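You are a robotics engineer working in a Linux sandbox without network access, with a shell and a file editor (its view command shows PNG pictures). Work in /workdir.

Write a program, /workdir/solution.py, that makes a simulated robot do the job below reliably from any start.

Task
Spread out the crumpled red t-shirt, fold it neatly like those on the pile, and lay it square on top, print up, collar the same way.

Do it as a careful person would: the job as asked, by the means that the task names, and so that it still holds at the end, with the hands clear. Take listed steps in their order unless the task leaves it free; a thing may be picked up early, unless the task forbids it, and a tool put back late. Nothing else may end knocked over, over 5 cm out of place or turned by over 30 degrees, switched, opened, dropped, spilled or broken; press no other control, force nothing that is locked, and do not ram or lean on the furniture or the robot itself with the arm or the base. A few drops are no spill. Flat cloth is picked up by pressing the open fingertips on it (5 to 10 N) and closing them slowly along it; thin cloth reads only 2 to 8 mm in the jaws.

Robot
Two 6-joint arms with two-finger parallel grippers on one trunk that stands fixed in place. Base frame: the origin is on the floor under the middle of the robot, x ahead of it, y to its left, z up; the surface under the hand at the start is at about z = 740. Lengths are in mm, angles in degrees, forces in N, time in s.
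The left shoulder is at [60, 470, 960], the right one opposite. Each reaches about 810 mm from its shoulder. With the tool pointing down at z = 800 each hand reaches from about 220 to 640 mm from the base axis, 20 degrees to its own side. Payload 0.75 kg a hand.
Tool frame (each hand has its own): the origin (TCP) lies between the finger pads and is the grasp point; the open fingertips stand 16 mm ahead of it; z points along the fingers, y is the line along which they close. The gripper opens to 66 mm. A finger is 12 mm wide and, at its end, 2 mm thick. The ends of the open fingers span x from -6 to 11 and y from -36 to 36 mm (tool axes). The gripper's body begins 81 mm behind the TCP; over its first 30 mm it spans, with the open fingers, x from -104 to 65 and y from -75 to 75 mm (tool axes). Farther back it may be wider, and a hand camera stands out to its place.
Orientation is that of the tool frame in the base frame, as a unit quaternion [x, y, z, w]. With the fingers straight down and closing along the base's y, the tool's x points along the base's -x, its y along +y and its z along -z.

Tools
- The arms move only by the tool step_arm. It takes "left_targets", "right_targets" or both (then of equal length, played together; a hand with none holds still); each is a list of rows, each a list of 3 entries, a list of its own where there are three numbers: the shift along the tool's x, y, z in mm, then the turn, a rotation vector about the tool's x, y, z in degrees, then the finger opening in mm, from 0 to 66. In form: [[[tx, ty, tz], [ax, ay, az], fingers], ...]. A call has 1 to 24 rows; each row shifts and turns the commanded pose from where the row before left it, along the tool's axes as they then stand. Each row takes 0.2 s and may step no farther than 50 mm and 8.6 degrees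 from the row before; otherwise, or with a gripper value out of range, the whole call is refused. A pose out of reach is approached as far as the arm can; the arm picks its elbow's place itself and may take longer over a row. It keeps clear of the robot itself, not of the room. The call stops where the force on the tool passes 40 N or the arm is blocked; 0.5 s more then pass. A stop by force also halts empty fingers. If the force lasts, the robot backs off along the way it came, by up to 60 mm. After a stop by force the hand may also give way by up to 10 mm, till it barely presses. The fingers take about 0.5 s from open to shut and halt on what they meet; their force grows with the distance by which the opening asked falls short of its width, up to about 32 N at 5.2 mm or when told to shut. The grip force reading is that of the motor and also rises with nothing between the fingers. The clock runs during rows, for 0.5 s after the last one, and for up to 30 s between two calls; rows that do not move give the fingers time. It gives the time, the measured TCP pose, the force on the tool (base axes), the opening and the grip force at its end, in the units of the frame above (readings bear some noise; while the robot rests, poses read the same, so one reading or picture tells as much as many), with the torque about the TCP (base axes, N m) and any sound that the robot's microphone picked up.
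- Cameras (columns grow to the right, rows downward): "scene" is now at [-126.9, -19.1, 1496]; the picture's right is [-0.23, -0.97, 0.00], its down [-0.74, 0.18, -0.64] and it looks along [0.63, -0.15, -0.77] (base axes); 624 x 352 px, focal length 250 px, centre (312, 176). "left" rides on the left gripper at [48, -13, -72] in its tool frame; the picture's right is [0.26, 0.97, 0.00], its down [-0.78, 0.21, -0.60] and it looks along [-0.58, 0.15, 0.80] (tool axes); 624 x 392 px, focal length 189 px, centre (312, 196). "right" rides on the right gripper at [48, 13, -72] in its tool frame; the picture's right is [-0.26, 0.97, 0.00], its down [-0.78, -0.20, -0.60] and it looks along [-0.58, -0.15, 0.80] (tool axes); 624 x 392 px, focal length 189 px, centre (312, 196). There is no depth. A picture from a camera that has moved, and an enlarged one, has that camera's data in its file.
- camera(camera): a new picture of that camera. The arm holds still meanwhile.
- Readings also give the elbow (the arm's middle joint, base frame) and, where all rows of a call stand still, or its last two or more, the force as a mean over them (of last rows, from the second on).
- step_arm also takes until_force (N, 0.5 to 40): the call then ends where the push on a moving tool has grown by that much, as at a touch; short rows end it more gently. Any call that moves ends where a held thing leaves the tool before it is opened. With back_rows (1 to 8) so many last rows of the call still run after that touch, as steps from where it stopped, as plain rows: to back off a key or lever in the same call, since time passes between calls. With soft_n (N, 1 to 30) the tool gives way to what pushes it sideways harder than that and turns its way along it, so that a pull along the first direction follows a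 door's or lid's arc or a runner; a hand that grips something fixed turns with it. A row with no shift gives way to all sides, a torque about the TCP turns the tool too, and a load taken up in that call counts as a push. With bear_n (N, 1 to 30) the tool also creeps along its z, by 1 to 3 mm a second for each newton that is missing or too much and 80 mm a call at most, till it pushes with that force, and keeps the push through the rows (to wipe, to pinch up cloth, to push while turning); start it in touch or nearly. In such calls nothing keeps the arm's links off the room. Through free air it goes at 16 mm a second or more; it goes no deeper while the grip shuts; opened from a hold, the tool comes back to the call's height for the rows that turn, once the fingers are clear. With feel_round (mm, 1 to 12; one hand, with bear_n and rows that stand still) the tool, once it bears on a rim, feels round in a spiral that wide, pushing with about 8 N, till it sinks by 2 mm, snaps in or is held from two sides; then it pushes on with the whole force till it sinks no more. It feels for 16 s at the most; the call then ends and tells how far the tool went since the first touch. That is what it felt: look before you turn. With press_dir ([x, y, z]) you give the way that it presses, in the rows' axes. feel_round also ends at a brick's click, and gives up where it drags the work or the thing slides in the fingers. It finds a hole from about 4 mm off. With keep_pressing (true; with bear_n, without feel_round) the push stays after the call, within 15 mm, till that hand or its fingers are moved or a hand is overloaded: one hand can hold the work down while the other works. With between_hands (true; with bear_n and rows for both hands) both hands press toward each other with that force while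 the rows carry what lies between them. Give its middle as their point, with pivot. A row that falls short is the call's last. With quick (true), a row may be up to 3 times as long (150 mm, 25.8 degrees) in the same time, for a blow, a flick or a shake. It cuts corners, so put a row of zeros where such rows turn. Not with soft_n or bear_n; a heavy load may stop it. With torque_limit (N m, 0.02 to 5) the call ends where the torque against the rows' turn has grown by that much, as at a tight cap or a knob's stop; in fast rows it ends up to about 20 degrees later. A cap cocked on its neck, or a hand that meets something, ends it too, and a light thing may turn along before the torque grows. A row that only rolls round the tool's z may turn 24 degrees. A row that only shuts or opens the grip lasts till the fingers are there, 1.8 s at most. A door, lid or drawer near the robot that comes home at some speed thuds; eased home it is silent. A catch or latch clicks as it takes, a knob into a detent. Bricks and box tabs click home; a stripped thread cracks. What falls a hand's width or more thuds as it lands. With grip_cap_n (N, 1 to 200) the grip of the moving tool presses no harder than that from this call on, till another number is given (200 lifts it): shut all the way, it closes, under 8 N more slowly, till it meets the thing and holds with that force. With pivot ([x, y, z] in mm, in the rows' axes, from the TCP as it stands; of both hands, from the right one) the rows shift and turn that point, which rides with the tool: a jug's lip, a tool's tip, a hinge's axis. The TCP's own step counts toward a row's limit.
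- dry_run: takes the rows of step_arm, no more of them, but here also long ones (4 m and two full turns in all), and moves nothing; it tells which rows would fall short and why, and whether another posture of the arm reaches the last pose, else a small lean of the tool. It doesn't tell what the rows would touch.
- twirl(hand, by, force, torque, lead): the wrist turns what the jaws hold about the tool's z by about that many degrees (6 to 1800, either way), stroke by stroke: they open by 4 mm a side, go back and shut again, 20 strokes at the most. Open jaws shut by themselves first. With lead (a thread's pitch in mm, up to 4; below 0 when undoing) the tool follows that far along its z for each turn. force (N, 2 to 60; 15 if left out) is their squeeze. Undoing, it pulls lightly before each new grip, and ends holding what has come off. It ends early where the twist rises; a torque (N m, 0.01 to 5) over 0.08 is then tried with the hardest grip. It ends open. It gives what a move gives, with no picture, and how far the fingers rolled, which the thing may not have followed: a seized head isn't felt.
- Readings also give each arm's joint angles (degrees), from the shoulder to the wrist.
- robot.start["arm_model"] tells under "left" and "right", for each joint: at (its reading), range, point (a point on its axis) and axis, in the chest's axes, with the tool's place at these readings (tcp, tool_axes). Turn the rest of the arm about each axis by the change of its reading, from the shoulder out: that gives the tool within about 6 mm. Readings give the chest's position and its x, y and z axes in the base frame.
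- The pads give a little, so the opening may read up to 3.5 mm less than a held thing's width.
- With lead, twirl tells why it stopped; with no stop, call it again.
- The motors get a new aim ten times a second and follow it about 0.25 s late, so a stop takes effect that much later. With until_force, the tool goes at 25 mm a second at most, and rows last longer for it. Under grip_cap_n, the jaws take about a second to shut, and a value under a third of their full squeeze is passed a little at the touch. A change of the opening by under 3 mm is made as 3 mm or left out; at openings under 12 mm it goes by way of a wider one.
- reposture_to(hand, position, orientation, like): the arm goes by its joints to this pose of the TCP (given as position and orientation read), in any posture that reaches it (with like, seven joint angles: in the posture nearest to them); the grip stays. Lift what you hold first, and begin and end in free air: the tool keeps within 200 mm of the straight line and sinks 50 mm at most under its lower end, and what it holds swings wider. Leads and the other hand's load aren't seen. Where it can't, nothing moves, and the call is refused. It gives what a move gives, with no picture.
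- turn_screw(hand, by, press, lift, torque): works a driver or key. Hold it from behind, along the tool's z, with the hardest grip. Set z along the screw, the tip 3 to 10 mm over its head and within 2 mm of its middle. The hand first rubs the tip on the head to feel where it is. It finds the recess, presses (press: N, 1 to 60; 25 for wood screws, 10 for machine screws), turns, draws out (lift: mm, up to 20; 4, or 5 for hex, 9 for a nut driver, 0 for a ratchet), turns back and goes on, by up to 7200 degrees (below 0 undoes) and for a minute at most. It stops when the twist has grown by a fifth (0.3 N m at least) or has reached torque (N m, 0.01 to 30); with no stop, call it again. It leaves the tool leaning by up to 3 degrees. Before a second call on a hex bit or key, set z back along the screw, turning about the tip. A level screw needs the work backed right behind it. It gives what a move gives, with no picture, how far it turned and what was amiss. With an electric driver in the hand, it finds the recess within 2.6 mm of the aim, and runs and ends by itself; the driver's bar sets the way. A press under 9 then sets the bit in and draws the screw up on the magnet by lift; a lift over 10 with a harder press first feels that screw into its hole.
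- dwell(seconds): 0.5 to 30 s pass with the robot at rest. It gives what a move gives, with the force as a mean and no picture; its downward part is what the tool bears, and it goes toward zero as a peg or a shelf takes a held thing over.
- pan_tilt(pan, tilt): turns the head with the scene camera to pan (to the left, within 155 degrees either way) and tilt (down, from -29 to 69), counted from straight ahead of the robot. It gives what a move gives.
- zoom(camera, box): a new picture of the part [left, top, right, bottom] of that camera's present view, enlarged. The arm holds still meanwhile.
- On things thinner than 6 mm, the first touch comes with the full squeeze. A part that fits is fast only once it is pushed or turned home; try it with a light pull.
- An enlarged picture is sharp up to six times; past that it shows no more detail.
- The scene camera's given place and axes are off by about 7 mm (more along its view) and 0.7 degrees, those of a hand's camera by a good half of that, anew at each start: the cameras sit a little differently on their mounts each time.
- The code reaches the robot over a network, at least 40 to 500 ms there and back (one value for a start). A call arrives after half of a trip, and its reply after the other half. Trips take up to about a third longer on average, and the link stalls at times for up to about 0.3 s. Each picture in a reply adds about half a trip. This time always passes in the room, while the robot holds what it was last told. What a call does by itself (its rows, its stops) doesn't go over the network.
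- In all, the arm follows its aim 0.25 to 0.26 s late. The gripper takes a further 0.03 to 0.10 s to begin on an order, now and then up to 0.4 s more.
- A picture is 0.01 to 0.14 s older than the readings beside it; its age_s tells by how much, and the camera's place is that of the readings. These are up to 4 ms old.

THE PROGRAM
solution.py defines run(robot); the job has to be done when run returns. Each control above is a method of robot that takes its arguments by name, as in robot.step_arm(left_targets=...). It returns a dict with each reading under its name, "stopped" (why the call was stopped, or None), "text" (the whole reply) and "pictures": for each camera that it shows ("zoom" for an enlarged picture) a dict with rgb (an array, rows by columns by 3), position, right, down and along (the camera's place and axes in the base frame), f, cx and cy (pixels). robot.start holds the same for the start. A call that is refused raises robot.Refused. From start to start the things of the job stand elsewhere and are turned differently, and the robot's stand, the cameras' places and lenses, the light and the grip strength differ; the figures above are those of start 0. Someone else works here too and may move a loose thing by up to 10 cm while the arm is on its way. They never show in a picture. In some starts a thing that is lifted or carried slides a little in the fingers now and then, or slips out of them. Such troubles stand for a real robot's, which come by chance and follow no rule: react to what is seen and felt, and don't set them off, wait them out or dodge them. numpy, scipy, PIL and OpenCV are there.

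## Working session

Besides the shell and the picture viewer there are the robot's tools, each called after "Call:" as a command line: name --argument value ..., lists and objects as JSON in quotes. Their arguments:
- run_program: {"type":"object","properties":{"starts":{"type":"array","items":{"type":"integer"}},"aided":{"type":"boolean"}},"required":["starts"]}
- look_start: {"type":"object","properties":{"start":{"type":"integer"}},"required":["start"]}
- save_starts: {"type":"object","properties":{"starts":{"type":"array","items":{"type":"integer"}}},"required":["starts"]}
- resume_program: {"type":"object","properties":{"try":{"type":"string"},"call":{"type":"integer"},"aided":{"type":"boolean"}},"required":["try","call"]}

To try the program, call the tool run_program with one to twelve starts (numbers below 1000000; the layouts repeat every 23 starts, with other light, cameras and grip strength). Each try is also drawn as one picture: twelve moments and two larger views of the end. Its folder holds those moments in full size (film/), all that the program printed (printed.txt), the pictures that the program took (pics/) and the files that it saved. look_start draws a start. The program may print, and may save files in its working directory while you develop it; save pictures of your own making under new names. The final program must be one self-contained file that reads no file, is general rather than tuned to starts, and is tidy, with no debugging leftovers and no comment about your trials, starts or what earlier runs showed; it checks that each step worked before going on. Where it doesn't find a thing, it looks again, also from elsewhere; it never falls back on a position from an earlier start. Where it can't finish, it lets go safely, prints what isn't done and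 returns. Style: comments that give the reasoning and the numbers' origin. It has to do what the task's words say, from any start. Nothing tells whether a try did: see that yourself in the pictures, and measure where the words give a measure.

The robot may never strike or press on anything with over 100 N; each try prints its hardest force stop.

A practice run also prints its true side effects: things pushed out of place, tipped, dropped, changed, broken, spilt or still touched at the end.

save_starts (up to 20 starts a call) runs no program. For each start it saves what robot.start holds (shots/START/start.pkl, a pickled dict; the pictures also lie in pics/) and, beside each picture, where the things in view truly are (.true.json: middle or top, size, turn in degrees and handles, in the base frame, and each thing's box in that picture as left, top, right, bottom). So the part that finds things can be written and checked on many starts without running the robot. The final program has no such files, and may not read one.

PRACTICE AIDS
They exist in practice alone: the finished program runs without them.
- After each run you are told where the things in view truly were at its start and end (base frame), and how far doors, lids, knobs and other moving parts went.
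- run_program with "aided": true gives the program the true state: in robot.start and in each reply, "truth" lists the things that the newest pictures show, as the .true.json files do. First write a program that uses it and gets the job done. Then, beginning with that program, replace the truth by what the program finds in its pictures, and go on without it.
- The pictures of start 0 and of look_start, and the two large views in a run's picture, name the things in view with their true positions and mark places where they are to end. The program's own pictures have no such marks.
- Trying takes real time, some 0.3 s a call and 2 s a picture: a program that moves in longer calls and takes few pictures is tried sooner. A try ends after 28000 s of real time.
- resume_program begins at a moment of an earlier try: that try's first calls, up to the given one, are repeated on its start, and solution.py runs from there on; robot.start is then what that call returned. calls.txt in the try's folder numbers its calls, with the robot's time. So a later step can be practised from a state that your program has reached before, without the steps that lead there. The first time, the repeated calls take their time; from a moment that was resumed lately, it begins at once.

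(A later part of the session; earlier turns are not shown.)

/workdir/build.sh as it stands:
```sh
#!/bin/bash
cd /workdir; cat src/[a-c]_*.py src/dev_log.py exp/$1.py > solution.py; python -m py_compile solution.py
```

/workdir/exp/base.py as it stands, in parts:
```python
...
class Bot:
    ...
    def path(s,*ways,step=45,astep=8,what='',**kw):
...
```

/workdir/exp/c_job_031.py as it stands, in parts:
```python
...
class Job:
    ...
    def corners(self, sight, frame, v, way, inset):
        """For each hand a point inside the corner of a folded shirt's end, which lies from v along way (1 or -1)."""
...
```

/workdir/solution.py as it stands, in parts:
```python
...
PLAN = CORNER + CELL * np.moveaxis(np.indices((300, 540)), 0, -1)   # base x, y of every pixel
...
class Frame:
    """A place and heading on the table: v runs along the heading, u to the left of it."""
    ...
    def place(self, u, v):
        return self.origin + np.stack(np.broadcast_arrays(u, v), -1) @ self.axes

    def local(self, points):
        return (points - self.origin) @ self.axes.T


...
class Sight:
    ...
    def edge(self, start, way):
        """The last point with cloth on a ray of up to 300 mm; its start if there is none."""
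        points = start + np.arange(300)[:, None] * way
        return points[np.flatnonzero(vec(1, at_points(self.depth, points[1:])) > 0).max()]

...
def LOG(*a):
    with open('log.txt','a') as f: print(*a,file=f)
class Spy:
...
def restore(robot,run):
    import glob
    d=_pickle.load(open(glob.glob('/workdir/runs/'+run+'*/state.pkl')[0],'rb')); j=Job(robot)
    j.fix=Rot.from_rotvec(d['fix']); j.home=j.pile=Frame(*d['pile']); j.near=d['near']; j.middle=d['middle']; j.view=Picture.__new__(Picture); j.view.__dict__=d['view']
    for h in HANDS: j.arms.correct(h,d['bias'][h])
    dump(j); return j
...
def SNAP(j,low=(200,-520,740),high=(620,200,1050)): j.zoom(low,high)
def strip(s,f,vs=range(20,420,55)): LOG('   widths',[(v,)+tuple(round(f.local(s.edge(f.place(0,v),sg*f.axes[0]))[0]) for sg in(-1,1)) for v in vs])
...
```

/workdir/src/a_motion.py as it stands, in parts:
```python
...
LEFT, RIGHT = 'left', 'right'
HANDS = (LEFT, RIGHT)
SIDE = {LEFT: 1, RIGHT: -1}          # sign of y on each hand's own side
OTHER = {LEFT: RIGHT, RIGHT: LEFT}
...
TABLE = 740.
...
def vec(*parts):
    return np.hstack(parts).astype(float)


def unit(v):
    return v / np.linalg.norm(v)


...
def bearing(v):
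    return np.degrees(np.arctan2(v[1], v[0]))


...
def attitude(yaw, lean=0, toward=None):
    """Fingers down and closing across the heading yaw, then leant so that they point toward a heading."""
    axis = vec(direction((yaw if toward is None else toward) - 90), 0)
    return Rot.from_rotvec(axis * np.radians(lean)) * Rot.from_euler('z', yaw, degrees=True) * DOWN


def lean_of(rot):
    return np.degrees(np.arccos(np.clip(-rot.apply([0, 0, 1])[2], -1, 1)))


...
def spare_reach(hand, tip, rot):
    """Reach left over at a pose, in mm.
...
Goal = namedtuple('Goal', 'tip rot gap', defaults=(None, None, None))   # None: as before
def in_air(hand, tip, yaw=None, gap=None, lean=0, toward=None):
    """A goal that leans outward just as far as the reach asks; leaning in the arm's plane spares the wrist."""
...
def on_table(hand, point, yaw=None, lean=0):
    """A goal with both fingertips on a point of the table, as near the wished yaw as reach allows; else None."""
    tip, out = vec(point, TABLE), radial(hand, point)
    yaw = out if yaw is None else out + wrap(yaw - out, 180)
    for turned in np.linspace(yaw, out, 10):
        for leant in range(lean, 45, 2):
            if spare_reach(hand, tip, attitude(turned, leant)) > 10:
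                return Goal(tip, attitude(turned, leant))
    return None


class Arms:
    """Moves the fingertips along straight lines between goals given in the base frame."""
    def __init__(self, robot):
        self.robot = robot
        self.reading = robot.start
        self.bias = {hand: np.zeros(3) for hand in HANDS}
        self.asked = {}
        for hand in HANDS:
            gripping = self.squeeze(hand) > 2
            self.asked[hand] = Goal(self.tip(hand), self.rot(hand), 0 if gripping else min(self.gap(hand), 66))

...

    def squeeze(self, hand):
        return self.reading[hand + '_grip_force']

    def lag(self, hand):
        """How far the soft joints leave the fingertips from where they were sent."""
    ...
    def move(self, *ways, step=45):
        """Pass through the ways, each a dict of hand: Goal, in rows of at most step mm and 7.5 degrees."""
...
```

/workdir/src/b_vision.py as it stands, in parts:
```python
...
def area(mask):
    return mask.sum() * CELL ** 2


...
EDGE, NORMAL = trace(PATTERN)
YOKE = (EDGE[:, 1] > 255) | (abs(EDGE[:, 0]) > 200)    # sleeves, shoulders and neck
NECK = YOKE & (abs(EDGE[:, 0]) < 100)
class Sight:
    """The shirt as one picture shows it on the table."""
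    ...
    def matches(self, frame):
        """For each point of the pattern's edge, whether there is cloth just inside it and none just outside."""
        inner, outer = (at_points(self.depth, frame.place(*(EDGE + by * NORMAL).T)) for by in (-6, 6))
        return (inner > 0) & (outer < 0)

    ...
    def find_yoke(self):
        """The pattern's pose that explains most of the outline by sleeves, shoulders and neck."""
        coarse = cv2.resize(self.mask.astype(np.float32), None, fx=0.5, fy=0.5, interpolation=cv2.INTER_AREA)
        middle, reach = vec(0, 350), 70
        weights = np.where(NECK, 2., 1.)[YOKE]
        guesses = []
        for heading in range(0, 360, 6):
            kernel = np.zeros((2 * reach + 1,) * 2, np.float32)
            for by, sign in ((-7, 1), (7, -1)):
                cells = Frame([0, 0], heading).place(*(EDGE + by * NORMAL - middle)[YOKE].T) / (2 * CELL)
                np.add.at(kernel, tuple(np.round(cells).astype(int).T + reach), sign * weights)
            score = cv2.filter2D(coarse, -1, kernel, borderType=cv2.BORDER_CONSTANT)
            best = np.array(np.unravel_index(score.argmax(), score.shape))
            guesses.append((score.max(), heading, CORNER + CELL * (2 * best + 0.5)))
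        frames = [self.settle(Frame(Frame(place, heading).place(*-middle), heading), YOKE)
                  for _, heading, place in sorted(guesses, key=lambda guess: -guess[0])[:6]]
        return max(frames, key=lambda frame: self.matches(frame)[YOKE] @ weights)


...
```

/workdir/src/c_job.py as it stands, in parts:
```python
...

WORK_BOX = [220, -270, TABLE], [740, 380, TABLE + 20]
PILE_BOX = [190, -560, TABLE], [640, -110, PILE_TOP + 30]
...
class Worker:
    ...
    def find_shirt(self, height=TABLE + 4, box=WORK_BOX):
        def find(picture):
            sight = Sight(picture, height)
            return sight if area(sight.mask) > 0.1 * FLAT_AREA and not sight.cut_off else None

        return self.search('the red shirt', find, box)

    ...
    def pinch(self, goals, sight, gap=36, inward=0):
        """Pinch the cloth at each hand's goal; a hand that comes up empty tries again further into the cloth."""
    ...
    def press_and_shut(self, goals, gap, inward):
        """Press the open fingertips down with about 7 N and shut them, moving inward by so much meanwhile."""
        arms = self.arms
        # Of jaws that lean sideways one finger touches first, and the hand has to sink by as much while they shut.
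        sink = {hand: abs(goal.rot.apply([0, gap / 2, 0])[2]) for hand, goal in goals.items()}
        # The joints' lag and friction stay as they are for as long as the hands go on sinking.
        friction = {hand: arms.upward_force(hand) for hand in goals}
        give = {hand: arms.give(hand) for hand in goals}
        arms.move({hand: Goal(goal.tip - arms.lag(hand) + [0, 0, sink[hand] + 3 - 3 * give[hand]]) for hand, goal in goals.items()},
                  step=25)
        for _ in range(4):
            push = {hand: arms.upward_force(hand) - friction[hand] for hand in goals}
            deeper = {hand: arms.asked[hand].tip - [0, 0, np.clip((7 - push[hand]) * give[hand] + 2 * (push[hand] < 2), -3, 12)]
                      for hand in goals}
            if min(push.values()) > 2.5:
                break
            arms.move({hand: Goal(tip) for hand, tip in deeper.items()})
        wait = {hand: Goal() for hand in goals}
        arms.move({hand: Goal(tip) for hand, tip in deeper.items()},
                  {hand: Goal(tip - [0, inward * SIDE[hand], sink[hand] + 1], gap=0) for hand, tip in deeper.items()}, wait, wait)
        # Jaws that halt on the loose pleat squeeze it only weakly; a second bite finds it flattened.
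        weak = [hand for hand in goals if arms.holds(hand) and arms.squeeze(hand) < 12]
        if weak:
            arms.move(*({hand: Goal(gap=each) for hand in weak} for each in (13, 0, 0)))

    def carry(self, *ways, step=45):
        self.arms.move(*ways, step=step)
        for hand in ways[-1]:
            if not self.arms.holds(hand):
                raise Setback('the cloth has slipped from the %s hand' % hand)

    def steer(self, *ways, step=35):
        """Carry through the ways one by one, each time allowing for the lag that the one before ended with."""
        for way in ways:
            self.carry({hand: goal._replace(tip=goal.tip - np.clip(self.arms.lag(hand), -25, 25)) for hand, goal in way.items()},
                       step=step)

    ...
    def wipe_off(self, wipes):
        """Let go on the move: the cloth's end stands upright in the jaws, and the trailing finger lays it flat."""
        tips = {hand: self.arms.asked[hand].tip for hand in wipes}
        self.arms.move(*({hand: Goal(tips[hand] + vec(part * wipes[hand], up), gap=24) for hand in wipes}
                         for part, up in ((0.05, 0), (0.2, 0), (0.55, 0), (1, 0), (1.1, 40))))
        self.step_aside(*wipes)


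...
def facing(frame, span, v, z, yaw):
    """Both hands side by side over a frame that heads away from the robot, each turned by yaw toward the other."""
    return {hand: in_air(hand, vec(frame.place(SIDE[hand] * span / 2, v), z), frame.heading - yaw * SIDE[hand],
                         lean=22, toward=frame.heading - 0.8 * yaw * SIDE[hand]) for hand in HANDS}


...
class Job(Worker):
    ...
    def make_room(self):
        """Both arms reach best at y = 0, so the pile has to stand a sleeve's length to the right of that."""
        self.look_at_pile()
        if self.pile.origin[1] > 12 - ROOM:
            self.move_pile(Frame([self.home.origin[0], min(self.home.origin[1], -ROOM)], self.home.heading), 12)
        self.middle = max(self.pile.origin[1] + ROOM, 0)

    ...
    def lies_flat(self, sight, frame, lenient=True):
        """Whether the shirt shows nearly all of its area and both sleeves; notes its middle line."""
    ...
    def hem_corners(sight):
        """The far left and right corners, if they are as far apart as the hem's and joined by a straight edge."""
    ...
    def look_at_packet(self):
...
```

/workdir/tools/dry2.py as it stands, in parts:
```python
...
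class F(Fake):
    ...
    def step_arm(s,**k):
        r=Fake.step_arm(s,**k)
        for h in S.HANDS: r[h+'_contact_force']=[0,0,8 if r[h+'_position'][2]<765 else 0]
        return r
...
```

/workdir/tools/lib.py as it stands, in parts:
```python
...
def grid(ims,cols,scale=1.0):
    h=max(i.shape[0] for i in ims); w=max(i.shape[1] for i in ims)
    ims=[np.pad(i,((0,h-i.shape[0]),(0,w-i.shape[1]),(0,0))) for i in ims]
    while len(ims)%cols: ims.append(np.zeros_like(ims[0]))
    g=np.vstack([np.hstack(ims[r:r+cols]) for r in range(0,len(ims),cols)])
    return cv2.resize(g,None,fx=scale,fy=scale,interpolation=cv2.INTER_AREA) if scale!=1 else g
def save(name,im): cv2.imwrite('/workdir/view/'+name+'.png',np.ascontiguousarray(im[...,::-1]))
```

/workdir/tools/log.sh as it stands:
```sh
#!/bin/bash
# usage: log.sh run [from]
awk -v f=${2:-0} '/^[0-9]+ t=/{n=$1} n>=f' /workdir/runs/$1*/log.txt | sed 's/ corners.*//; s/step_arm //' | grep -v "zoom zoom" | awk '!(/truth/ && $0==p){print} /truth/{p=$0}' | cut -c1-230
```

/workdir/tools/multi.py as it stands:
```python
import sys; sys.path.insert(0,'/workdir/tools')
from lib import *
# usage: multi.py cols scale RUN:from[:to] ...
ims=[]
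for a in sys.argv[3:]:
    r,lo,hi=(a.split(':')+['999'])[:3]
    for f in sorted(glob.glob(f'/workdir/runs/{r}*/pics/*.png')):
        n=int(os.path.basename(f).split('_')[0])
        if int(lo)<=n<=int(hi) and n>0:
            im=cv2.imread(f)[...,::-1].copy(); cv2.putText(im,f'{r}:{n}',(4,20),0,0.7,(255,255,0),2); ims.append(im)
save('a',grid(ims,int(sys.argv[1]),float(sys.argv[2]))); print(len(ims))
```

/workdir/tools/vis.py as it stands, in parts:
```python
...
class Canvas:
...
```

View /workdir/view/a.png

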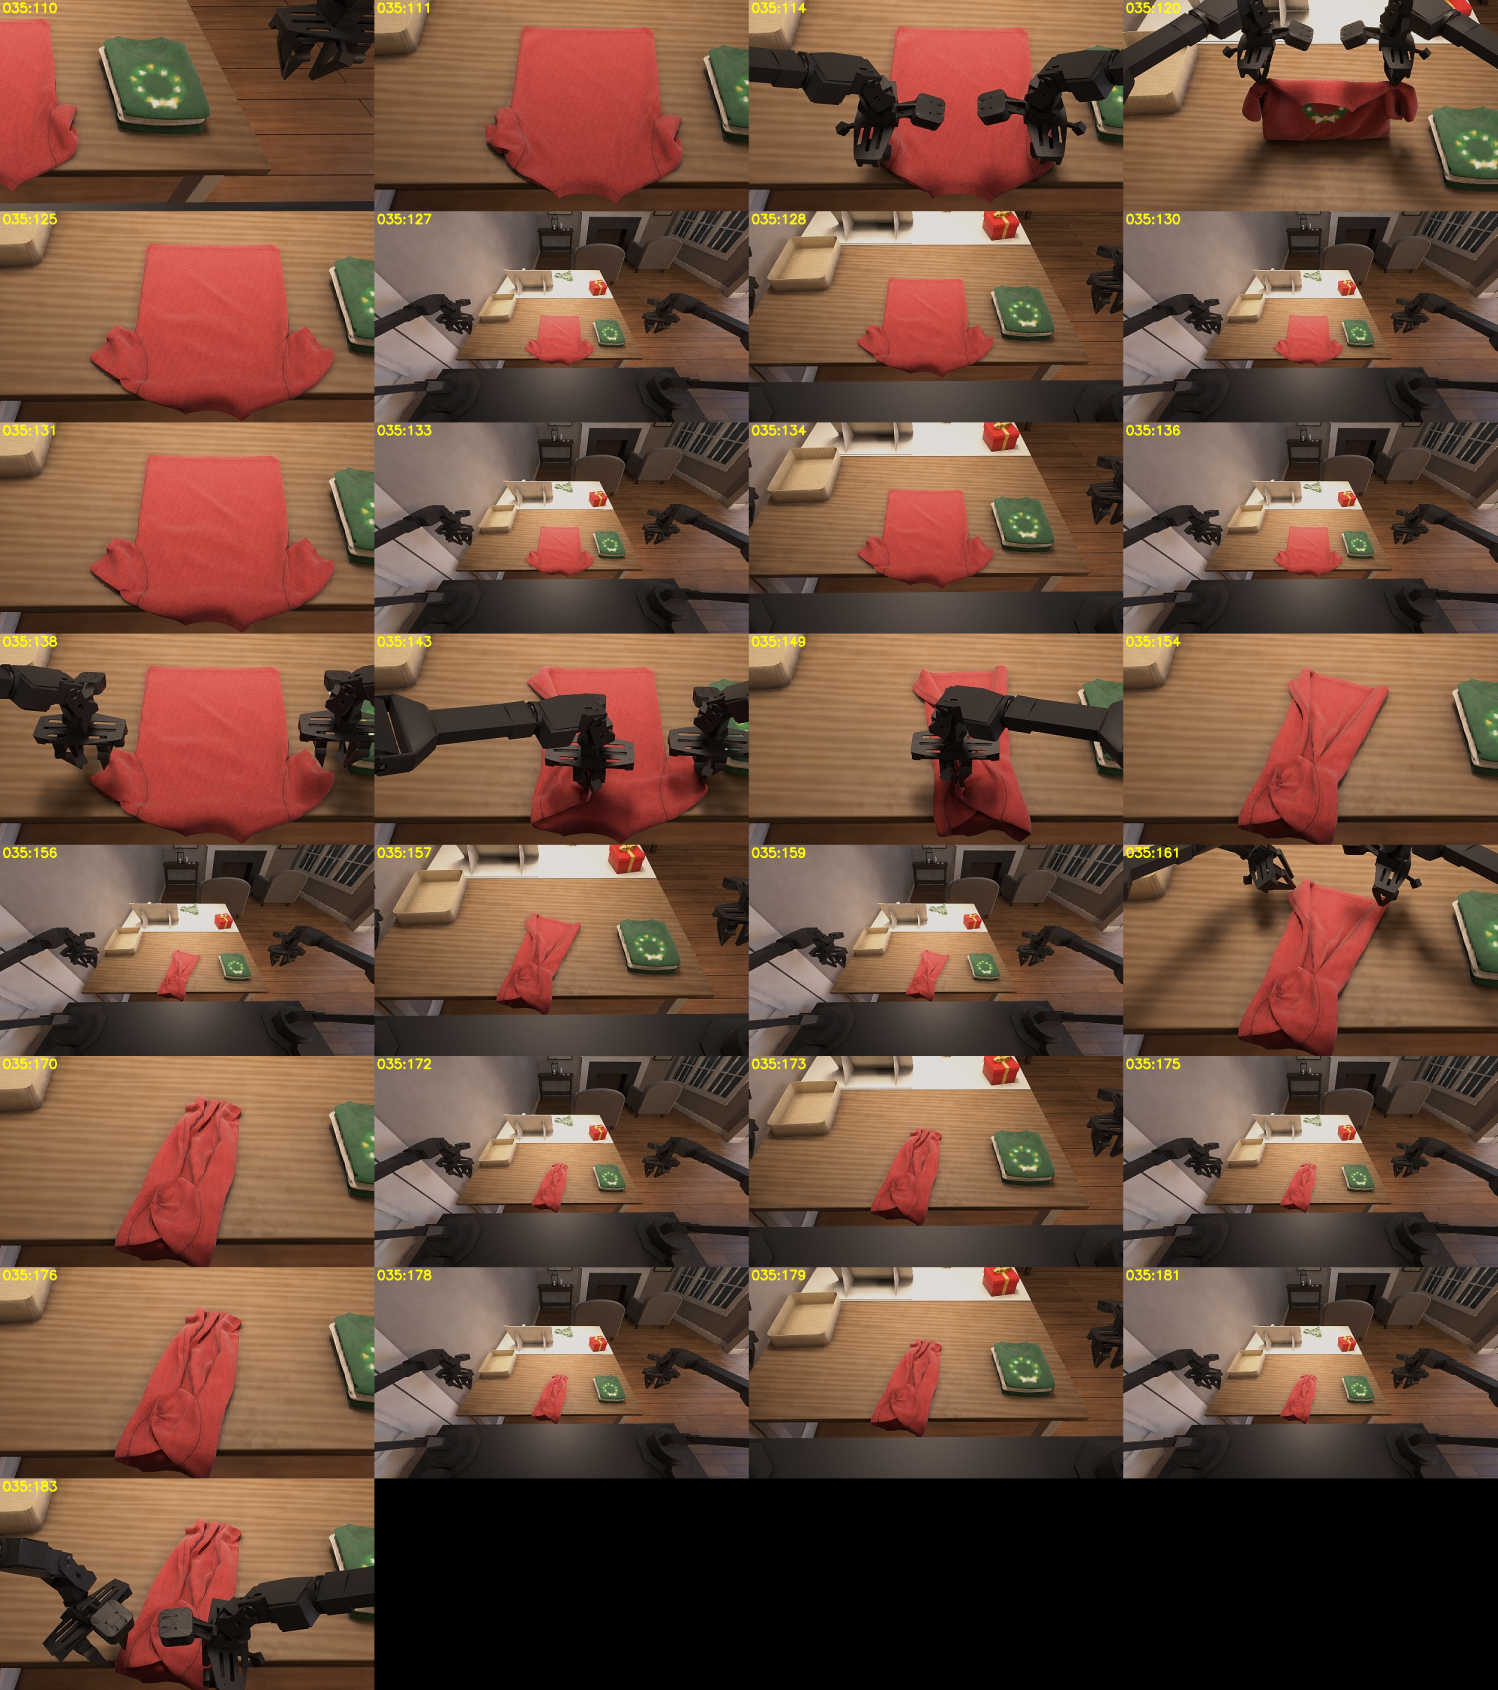

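```bash
cd /workdir && cp src/c_job.py exp/c_job_035.py
python - <<'E'
p='/workdir/src/a_motion.py'; s=open(p).read()
s=s.replace('''    def squeeze(self, hand):
        return self.reading[hand + '_grip_force']

''','').replace("gripping = self.squeeze(hand) > 2","gripping = self.reading[hand + '_grip_force'] > 2")
s=s.replace('''        for leant in range(lean, 45, 2):
            if spare_reach(hand, tip, attitude(turned, leant)) > 10:
                return Goal(tip, attitude(turned, leant))
''','''        for leant in range(lean, 45, 2):
            # Both fingertips still press if the jaws tilt sideways by up to 5 degrees.
            skew = np.degrees(np.arcsin(min(5 / max(leant, 1), 1)))
            rot = attitude(turned, leant, turned + np.clip(out - turned, -skew, skew))
            if spare_reach(hand, tip, rot) > 8:
                return Goal(tip, rot)
''')
open(p,'w').write(s)
p='/workdir/src/c_job.py'; s=open(p).read()
a=s.index("        # Jaws that halt on the loose pleat"); b=s.index("    def carry(self")
s=s[:a]+'\n'+s[b:]
s=s.replace("WORK_BOX = [220, -270, TABLE]","WORK_BOX = [200, -270, TABLE]")
open(p,'w').write(s)
E
cat > exp/e36.py <<'E'
def drape(self, at, drop, way, end):
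    self.carry(at(450, drop + 60), *(at(end - way * back, up) for back, up in ((drop + 8, drop + 32), (drop - 42, drop - 33), (60, 50), (20, 20), (0, 10))))
def flip_by_hem(self):
    sight=self.find_shirt(); corners=self.hem_corners(sight)
    hem = Frame((corners[LEFT] + corners[RIGHT]) / 2, bearing(corners[LEFT] - corners[RIGHT]) - 90)
    points = {hand: corners[hand] - [13 * SIDE[hand], 14] @ hem.axes for hand in HANDS}
    self.pinch({hand: on_table(hand, points[hand], hem.heading - 25 * SIDE[hand]) for hand in HANDS}, sight, 30)
    def at(x, height):
        return {hand: in_air(hand, [x, self.middle + SIDE[hand] * 132, TABLE + height], -25 * SIDE[hand]) for hand in HANDS}
    self.arms.move({hand: Goal(vec(points[hand] - [40, 0], TABLE + 110)) for hand in HANDS})
    drape(self,at,418,-1,max(255,self.near-5)+20)
    self.wipe_off({hand: vec(-18, 10 * SIDE[hand]) for hand in HANDS})
def fold_under(self, hand, top=86, low=84):
    sight=self.find_shirt(); line=self.line; sign=SIDE[hand]; other=OTHER[hand]
    strip(sight,line)
    far=line.local(sight.edge(line.place(sign*top,300),line.axes[1]))[1]-14
    far=next(v for v in far-np.arange(0,90,3) if on_table(hand,line.place(sign*top,v)))
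    near=line.local(sight.edge(line.place(sign*low,100),-line.axes[1]))[1]+12
    near=next(v for v in near+np.arange(0,90,3) if line.place(sign*low,v)[0]>max(258,self.near+10))
    points={hand:line.place(sign*top,far),other:line.place(sign*low,near)}
    LOG('under',hand,far,near,points)
    self.pinch({h:on_table(h,points[h],line.heading) for h in HANDS},sight,36)
    out=sign*line.axes[0]
    def at(back,up): return {h:Goal(vec(points[h]-back*out,TABLE+up),self.arms.asked[h].rot) for h in HANDS}
    way=[at(*a) for a in ((25,50),(150,172),(62,62),(32,22),(16,9))]
    self.carry(*way[:2]); SNAP(self,*WORK_BOX)
    self.carry(*way[2:],step=35); SNAP(self,*WORK_BOX)
    self.wipe_off({h:25*out for h in HANDS})
def half_under(self):
    sight=self.find_shirt(TABLE+8)
    top, low = (sight.sides(self.line, vs).mean(0) for vs in ((300, 330, 360), (60, 100, 140)))
    line=self.line = Frame(sight.edge(low, unit(low - top)), bearing(top - low)); strip(sight,line)
    length=np.mean([line.local(sight.edge(line.place(u,300),line.axes[1]))[1] for u in (-72,72)])
    v=length-222
    sides=sight.sides(line,(v-15,v,v+15)); span=np.linalg.norm(sides[0]-sides[1])-32
    here=Frame(sides.mean(0),line.heading); LOG('half',length,v,span,here.origin,here.heading)
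    self.pinch({h:on_table(h,here.place(SIDE[h]*span/2,0),line.heading-100*SIDE[h],22) for h in HANDS},sight,40)
    self.carry(facing(here,span-8,25,TABLE+50,95),facing(here,span-12,v-20,TABLE+v+5,85)); SNAP(self,*WORK_BOX)
    self.steer(*(facing(here,span-4,b,TABLE+up,yaw) for b,up,yaw in ((v-70,v-55,90),(62,62,95),(32,26,100),(16,14,100)))); SNAP(self,*WORK_BOX)
    self.wipe_off({h:-28*here.axes[1] for h in HANDS})
    self.length=length; self.line=Frame(line.origin,line.heading+180)
def run(robot):
    robot=Spy(robot); j=restore(robot,'032_start7'); j.restarts=2
    robot.step_arm(grip_cap_n=200,left_targets=[[[0,0,0],[0,0,0],40]],right_targets=[[[0,0,0],[0,0,0],40]]); j.make_room()
    flip_by_hem(j)
    j.lies_flat(j.find_shirt(),Frame([268,j.middle],0))
    fold_under(j,RIGHT); fold_under(j,LEFT); half_under(j); j.look_at_packet()
E
./build.sh e36; python - <<'E'
import sys; sys.path.insert(0,'/workdir')
import solution as S, numpy as np
for h,p in (('left',(665,86)),('left',(650,86)),('right',(284,84)),('right',(284,100)),('right',(260,84))):
    g=S.on_table(h,p,0); print(h,p,g and (round(S.lean_of(g.rot)),round(S.bearing(g.rot.apply([0,1,0]))-90),g.rot.apply([0,1,0])[2].round(2)))
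E
```

```text
left (665, 86) (44, -20, np.float64(-0.08))
left (650, 86) (44, -5, np.float64(-0.08))
right (284, 84) (4, 0, np.float64(0.06))
right (284, 100) (8, 0, np.float64(0.09))
right (260, 84) (2, 0, np.float64(0.03))
```

Call:
resume_program --try "034_start7" --call 82 --aided true

```text
start 7: the program ran to its end; ended at 247 s after 51 calls; force stops 0; side effects: none; picture: runs/036_start7/film.png
truly, at the start (base frame, mm): small red t-shirt middle [475.0, 78.0, 753.0], its own corners (two of the hem, then the upper outer ends) [[500.0, 216.0, 757.0], [401.0, 60.0, 741.0], [646.0, 132.0, 744.0], [509.0, 43.0, 756.0]], the middle of its top edge [507.0, 54.0, 750.0], 34% lying open; folded green t-shirt middle [470.0, -331.0, 792.0], turned -90.0 degrees; folded cream t-shirt middle [478.0, -325.0, 771.0], turned -89.0 degrees; folded green t-shirt middle [470.0, -333.0, 750.0], turned -91.0 degrees
truly, at the end (base frame, mm): small red t-shirt middle [539.0, 8.0, 757.0], its own corners (two of the hem, then the upper outer ends) [[596.0, 85.0, 741.0], [590.0, -69.0, 744.0], [596.0, -12.0, 741.0], [599.0, 19.0, 742.0]], the middle of its top edge [661.0, 14.0, 742.0], 32% lying open; folded green t-shirt middle [470.0, -354.0, 792.0], turned -92.0 degrees; folded cream t-shirt middle [476.0, -350.0, 771.0], turned -90.0 degrees; folded green t-shirt middle [470.0, -357.0, 750.0], turned -93.0 degrees
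```

```bash
cd /workdir; tools/log.sh 036 | grep -v "step_aside\|truth\|let_go\|press_and.*gap [34][0-9]" | cut -c1-175 | head -75; grep truth runs/036*/log.txt | tail -1; python tools/multi.py 4 0.6 036:112:300
```

```text
1 t=163.6 real=5 _run_code<_run_module_as_main | l [304, 470, 985] F[8, -1, 2] gap 40.3/0 | r [302, -473, 984] F[8, 1, 2] gap 39.6/0
pile at [ 460. -363.] 0
hem
4 t=168.1 real=4 pinch<flip_by_hem | l [674, 149, 785] F[-14, 8, 3] gap 30.2/0 | r [672, -152, 786] F[-2, -1, 4] gap 29.5/0
8 t=172.6 real=14 press_and_shut<pinch | l [686, 137, 745] F[-2, 1, 9] gap 3.2/6 | r [681, -139, 747] F[-4, -2, 12] gap 4.0/8
9 t=174.0 real=12 flip_by_hem<_run_code | l [634, 146, 827] F[12, -8, -3] gap 3.2/6 | r [630, -146, 828] F[12, 9, -3] gap 4.0/8
10 t=179.6 real=59 carry<drape | l [550, 133, 984] F[11, -8, 0] gap 3.2/6 | r [554, -133, 985] F[12, 7, 0] gap 3.6/7
11 t=182.3 real=26 carry<drape | l [291, 137, 754] F[2, -2, 4] gap 3.2/5 | r [292, -135, 754] F[2, 3, 3] gap 3.6/8
12 t=184.1 real=19 wipe_off<flip_by_hem | l [268, 151, 779] F[4, -6, -5] gap 24.5/0 | r [268, -149, 779] F[3, 6, -5] gap 23.8/0
line [248.  -4.] -0.2 u -247.0 235.0 v 435.0
   widths [(20, -163, 158), (75, -161, 160), (130, -160, 161), (185, -162, 161), (240, -164, 199), (295, -232, 222), (350, -241, 203), (405, -130, 109)]
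under right 404.99999999999994 37.00000000000001 {'right': array([652.28479425, -90.80341287]), 'left': array([284.29210636, -87.74046321])}
16 t=191.7 real=5 pinch<fold_under | l [285, -84, 787] F[1, -3, 3] gap 36.4/0 | r [650, -97, 783] F[-8, -6, 4] gap 35.6/0
19 t=195.0 real=19 press_and_shut<pinch | l [286, -89, 742] F[3, -8, 9] gap 2.2/28 | r [658, -88, 748] F[4, 2, 6] gap 3.2/16
20 t=197.0 real=18 carry<fold_under | l [281, 64, 895] F[5, -10, -2] gap 2.2/28 | r [642, 46, 905] F[-9, -11, 4] gap 2.9/31
22 t=199.9 real=16 carry<fold_under | l [285, -64, 747] F[-6, 15, 2] gap 2.2/28 | r [652, -76, 751] F[2, 2, 3] gap 2.9/31
24 t=202.1 real=11 wipe_off<fold_under | l [284, -85, 767] F[-3, 7, -3] gap 24.1/0 | r [645, -108, 762] F[11, 9, -6] gap 23.8/0
   widths [(20, -76, 142), (75, -71, 144), (130, -70, 147), (185, -72, 149), (240, -80, 191), (295, -92, 215), (350, -103, 197), (405, -108, 95)]
under left 392.99999999999994 37.00000000000001 {'left': array([640.78166163,  81.23053128]), 'right': array([284.77736979,  80.25883595])}
27 t=210.0 real=4 pinch<fold_under | l [638, 89, 787] F[-11, 10, 4] gap 36.0/0 | r [284, 76, 785] F[2, 4, 2] gap 35.6/0
30 t=213.0 real=13 press_and_shut<pinch | l [645, 80, 747] F[-4, 2, 8] gap 3.6/11 | r [287, 81, 746] F[-2, -4, 9] gap 4.0/8
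31 t=215.3 real=16 carry<fold_under | l [624, -51, 909] F[-3, 4, 2] gap 3.6/10 | r [283, -72, 897] F[5, 10, -2] gap 3.6/8
33 t=218.1 real=15 carry<fold_under | l [641, 67, 756] F[1, -2, 2] gap 3.6/11 | r [287, 57, 748] F[-6, -16, 5] gap 4.0/8
35 t=220.2 real=12 wipe_off<fold_under | l [632, 100, 763] F[10, -9, -7] gap 24.5/0 | r [285, 80, 768] F[-4, -9, -2] gap 23.8/0
   widths [(20, -89, 96), (75, -89, 90), (130, -84, 85), (185, -83, 82), (240, -85, 83), (295, -91, 86), (350, -96, 97), (405, -95, 91)]
half 421.0 199.0 133.23892784403438 [ 4.39530722e+02 -2.68877678e-01] -0.9127914092704259
38 t=228.5 real=3 pinch<half_under | l [441, 72, 790] F[0, 1, 4] gap 40.3/0 | r [440, -72, 787] F[2, 1, 3] gap 40.0/0
41 t=232.6 real=18 press_and_shut<pinch | l [441, 64, 744] F[-7, 6, 10] gap 3.2/8 | r [439, -66, 745] F[-2, -3, 8] gap 4.0/8
42 t=234.7 real=18 carry<half_under | l [615, 60, 943] F[-15, 8, -2] gap 2.5/6 | r [615, -68, 940] F[-16, -7, -2] gap 4.0/7
44 t=236.6 real=8 carry<steer | l [572, 64, 889] F[-4, 3, 1] gap 2.5/5 | r [570, -68, 885] F[-8, -7, 0] gap 4.0/7
45 t=238.2 real=9 carry<steer | l [498, 68, 780] F[12, -8, -3] gap 2.5/6 | r [497, -70, 780] F[12, 9, -4] gap 4.0/7
46 t=239.2 real=6 carry<steer | l [471, 66, 762] F[11, -10, -5] gap 2.5/6 | r [471, -66, 767] F[11, 9, -4] gap 4.0/7
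47 t=240.2 real=7 carry<steer | l [456, 65, 757] F[11, -9, -5] gap 2.9/6 | r [455, -67, 756] F[10, 10, -5] gap 4.0/7
49 t=242.5 real=15 wipe_off<half_under | l [428, 65, 798] F[10, -7, -4] gap 23.8/0 | r [426, -66, 799] F[7, 5, -6] gap 23.8/0
packet [543.   9.] -9.4 [219. 221.] out 21.688009635139707 print 2396.0
demand the packet is not neat False
     truth [[596, 85, 741], [590, -69, 744], [596, -12, 741], [599, 19, 742]] neck [661, 14, 742] open 0.32 top 787.0 corners [[647, -91, 753], [629, 128, 747], [441, 71, 762], [434, -79, 744]]
16
```

View /workdir/view/a.png

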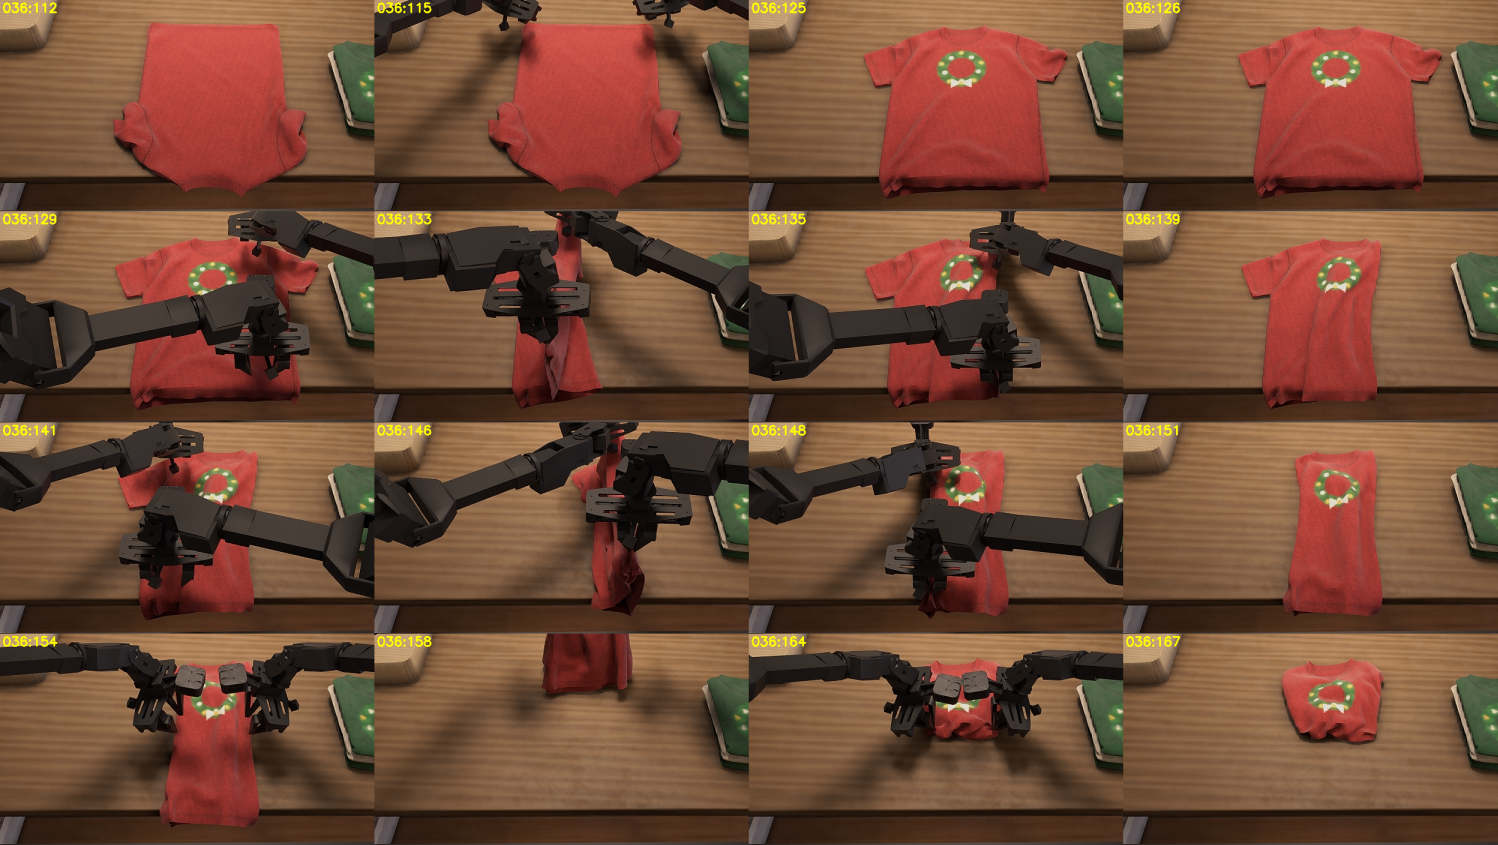

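```bash
cd /workdir && cat > /tmp/p.py <<'E'
import sys; sys.path.insert(0,'/workdir/tools'); from looks import *
ims=[Canvas(pic('036:'+n),z=748,label=n,k=0.85,x0=230,x1=720,y0=-170,y1=170).im for n in ('139','151','167')]
p=pic('036:158'); ims.append(cv2.resize(p.rgb[:200,220:480],ims[0].shape[1::-1]))
save('a',grid(ims,4))
E
python /tmp/p.py; grep -A2 "carry<half_under\|carry<steer" runs/036*/log.txt | grep truth | cut -c1-250
```

```text
     truth [[609, 76, 742], [607, -55, 759], [619, 2, 767], [629, 8, 765]] neck [667, 0, 748] open 0.14 top 954.0 corners [[679, 100, 762], [574, 95, 762], [571, -67, 768], [670, -87, 744]]
     truth [[602, 81, 741], [592, -68, 743], [606, -15, 741], [604, 18, 741]] neck [676, 2, 744] open 0.22 top 900.0 corners [[670, -83, 750], [667, 110, 742], [548, 98, 802], [546, -98, 785]]
     truth [[602, 81, 741], [592, -69, 742], [606, -15, 741], [605, 17, 741]] neck [677, 5, 742] open 0.3 top 805.0 corners [[668, -84, 749], [651, 120, 745], [482, 86, 772], [478, -78, 767]]
     truth [[602, 81, 742], [592, -69, 743], [604, -14, 741], [604, 18, 741]] neck [672, 9, 742] open 0.31 top 792.0 corners [[666, -80, 754], [644, 124, 746], [461, 77, 747], [456, -76, 752]]
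     truth [[597, 84, 742], [589, -69, 745], [597, -13, 741], [600, 18, 742]] neck [663, 11, 742] open 0.31 top 787.0 corners [[645, -92, 756], [633, 125, 747], [449, 75, 741], [444, -76, 741]]
```

View /workdir/view/a.png

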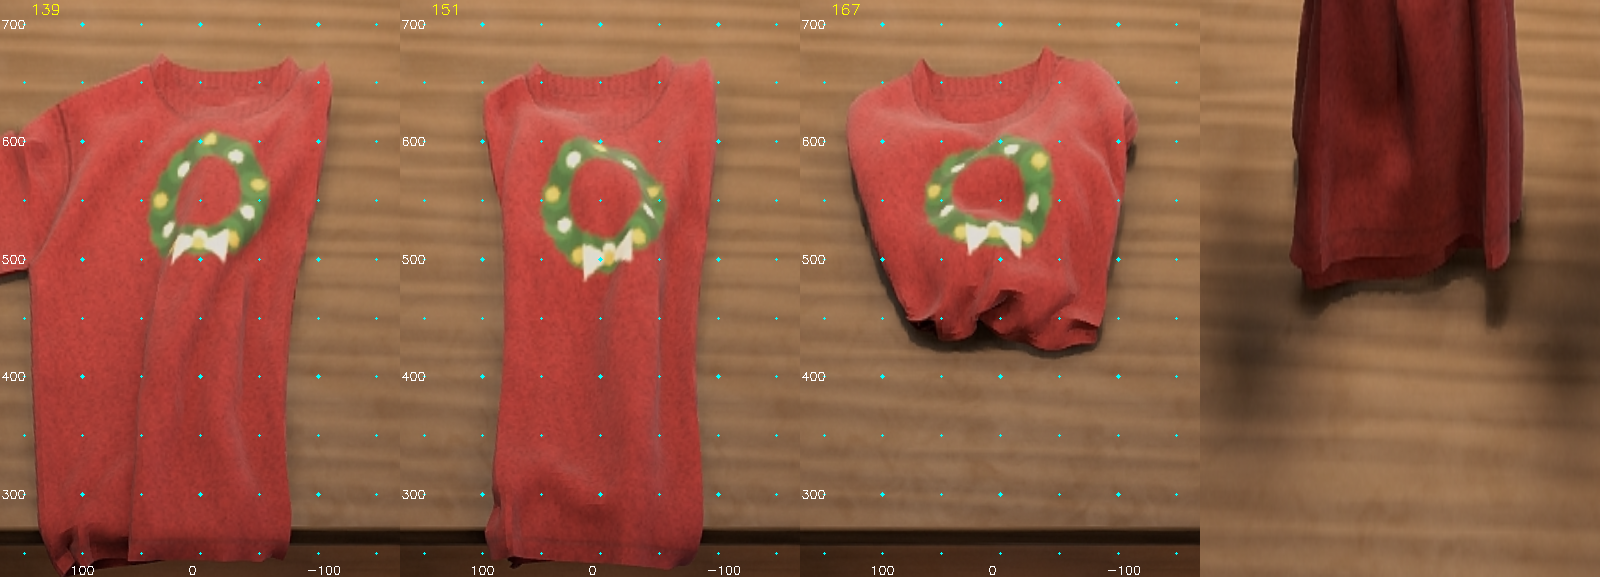

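```bash
cd /workdir
ls runs/025_start0/pics runs/024_start0/pics | grep png | tr '\n' ' '; grep -n "def fold_side" -A32 exp/c_job_025.py | head -60; python tools/multi.py 4 0.6 025:60:100 031:67:90
```

```text
059_zoom.png 062_zoom.png 067_zoom.png 072_zoom.png 076_zoom.png 079_zoom.png 084_zoom.png 059_zoom.png 062_zoom.png 067_zoom.png 072_zoom.png 074_zoom.png 080_zoom.png 085_zoom.png 088_zoom.png 100_zoom.png 101_zoom.png 104_zoom.png 234:    def fold_side(self, sight, frame, hand, drop):
235-        """Fold one side in: its own hand takes it at the hem, the other reaches across for the sleeve."""
236-        arms, other = self.arms, OTHER[hand]
237-        sign = np.sign(frame.axes[0, 1]) * SIDE[hand]
238-        outward = sign * frame.axes[0]
239-        hem = sight.edge(frame.place(0, 42), outward) - 17 * outward
240-        normal = vec(0.55 * sign, 0.835)       # of the sleeve's upper edge
241-        across = normal @ frame.axes
242-        for u in range(230, 140, -5):
243-            sleeve = sight.edge(frame.place(sign * u, np.interp(u, (148, 255), (390, 320))) - 45 * across, across) - 18 * across
244-            if on_table(other, vec(sleeve, TABLE)):
245-                break
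246-        self.pinch({hand: (hem, frame.heading), other: (sleeve, bearing(across) + 90)}, 40, sight=sight)
247-        u, v = frame.local(sleeve)
248-        LOG('sleeve at', u, v)
249-        mirrored = normal * [-1, 1] @ frame.axes
250-        self.turn_over({hand: (vec(frame.place(sign * 25, 45), TABLE + 16), 75, 0),
251-                        other: (vec(frame.place(sign * (2 * FOLD + 10) - u, v), TABLE + drop + 16), 85,
252-                                wrap(bearing(mirrored) + 90 - arms.yaw(other) - 114 * SIDE[other], 180) + 114 * SIDE[other])})
253-        sight = self.look(TABLE + 8)
254-        fold = np.median([(sight.edge(frame.place(0, each), outward) - frame.origin) @ outward for each in range(300, 380, 10)])
255-        LOG('fold at', fold); strip(sight,frame)
256-        self.carry({other: Goal(arms.asked[other].tip - [0, 0, 16]), hand: Goal(arms.asked[hand].tip - [0, 0, 8])})
257-        self.wipe_off({hand: -25 * outward, other: 30 * mirrored})
258-
259-    def fold_in_half(self, sight, frame):
260-        paths = {}
261-        edge = frame.local(outline(sight.mask))
262-        crease = np.percentile(edge[:, 1], 97) - PACKET[1]
263-        for hand in HANDS:
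264-            sign = np.sign(frame.axes[0, 1]) * SIDE[hand]
265-            u, v = edge[np.argmax(edge @ [sign, -1])] + [-17 * sign, 17]
266-            while not on_table(hand, vec(frame.place(u, v), TABLE)) and v < 80:
13
```

View /workdir/view/a.png

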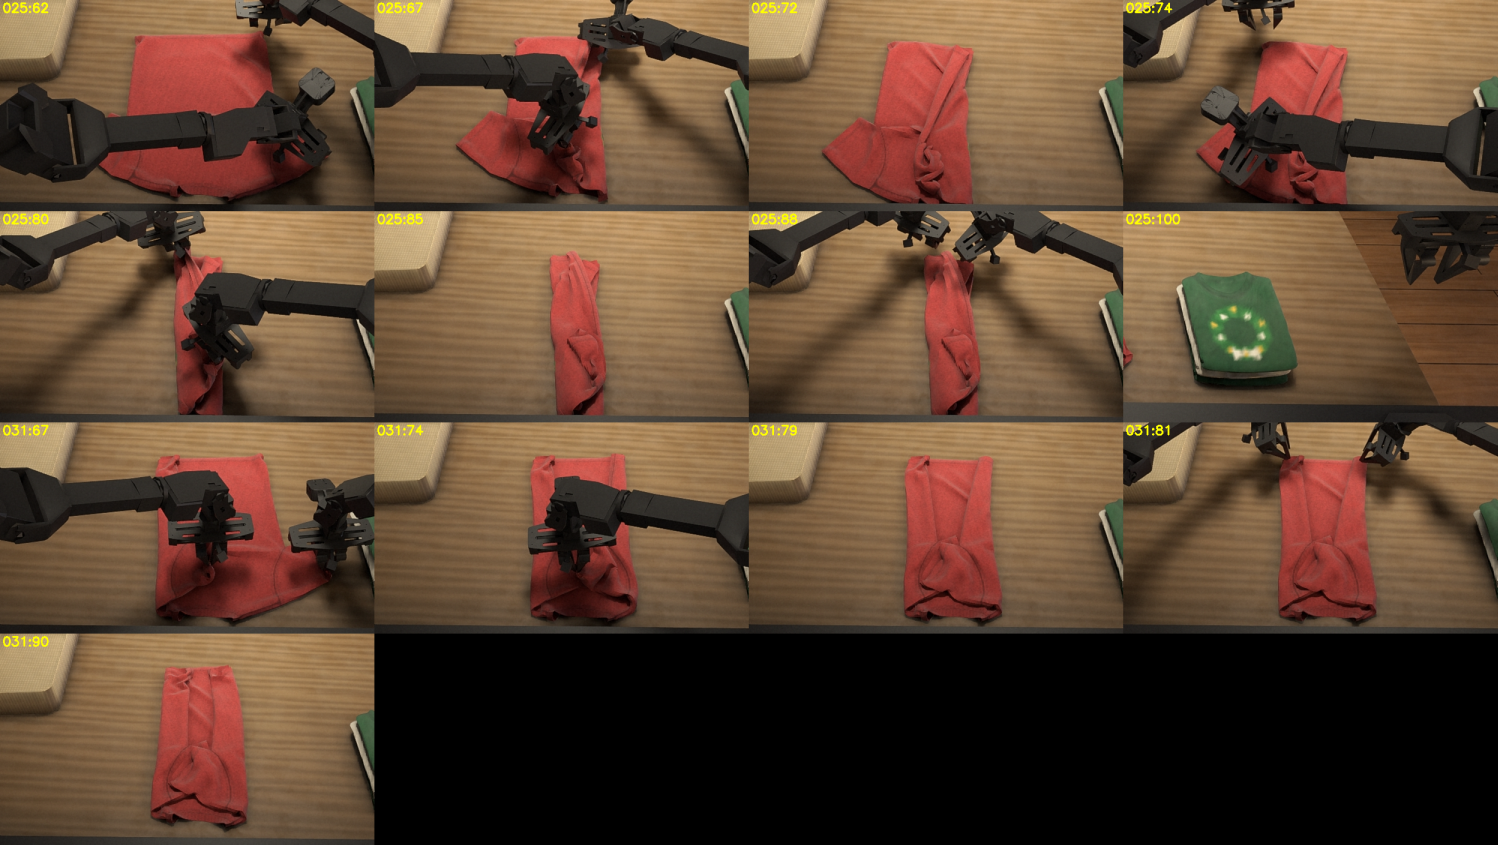

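```bash
cd /workdir
python - <<'E'
p='/workdir/src/b_vision.py'; s=open(p).read()
s=s.replace('''        weights = np.where(NECK, 2., 1.)[YOKE]
        guesses = []
        for heading in range(0, 360, 6):''','''        weights = np.interp(abs(EDGE[YOKE, 0]), (70, 150, 250), (3, 1.5, 0.5))      # sleeves seldom lie flat
        guesses = []
        for heading in range(-66, 67, 4):''')
s=s.replace('''"""The pattern's pose that explains most of the outline by sleeves, shoulders and neck."""''','''"""The pattern's pose, heading away from the robot, that best explains the outline by neck, shoulders and sleeves."""''')
open(p,'w').write(s)
E
cat > /tmp/p.py <<'E'
import sys; sys.path.insert(0,'/workdir/tools'); from looks import *
ims=[]
for a in ['032_start7:043','032_start7:065','032_start7:100','032_start7:121','032_start7:158','032_start7:190','032_start6:041','014_start0:040','032_start7:021','032_start6:015']+sys.argv[1:]:
    p=pic(a); g=S.Sight(p); f=g.find_yoke(); m=g.matches(f); c=Canvas(p,label=a[4:],k=1.9,x1=700,y0=-270,y1=320)
    for e,ok in zip(f.place(*S.EDGE.T),m): c.dot(e,(0,255,0) if ok else (255,255,255))
    for u in (-140,140): c.dot(f.place(u,374),(0,0,255),4)
    print(a,f.origin.round(),round(f.heading),'yoke %.2f neck %.2f area %.2f'%(m[S.YOKE].mean(),m[S.NECK].mean(),S.area(g.mask)/S.FLAT_AREA)); ims.append(c.im)
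save('a',grid(ims,4))
E
ls runs/014_start4/pics | grep zoom.png | tr '\n' ' '; python /tmp/p.py 014_start4:040
```

```text
004_zoom.png 007_zoom.png 009_zoom.png 012_zoom.png 013_zoom.png 014_zoom.png 016_zoom.png 023_zoom.png 029_zoom.png 031_zoom.png 036_zoom.png 039_zoom.png 032_start7:043 [171.  53.] -4 yoke 0.36 neck 0.72 area 0.52
032_start7:065 [223. 173.] -37 yoke 0.73 neck 0.93 area 0.61
032_start7:100 [200. 154.] -36 yoke 0.44 neck 0.85 area 0.58
032_start7:121 [209. 173.] -40 yoke 0.65 neck 1.00 area 0.58
032_start7:158 [200. 162.] -39 yoke 0.52 neck 0.75 area 0.56
032_start7:190 [194. 149.] -38 yoke 0.60 neck 0.62 area 0.54
032_start6:041 [ 97. 189.] -50 yoke 0.60 neck 0.88 area 0.49
014_start0:040 [117. 149.] -34 yoke 0.71 neck 1.00 area 0.57
032_start7:021 [255. 321.] -49 yoke 0.25 neck 0.72 area 0.37
032_start6:015 [ 164. -188.] 47 yoke 0.27 neck 0.53 area 0.35Traceback (most recent call last):
  File "/tmp/p.py", line 4, in <module>
    p=pic(a); g=S.Sight(p); f=g.find_yoke(); m=g.matches(f); c=Canvas(p,label=a[4:],k=1.9,x1=700,y0=-270,y1=320)
  File "/workdir/tools/vis.py", line 6, in pic
    f=glob.glob('/workdir/runs/'+a.replace(':','*/pics/')+'*.png')[0]; d=load(f); st=os.path.dirname(f)+'/../state.pkl'
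      ~~~~~~~~~~~~~~~~~~~~~~~~~~~~~~~~~~~~~~~~~~~~~~~~~~~~~~~~~~~~^^^
IndexError: list index out of range
```

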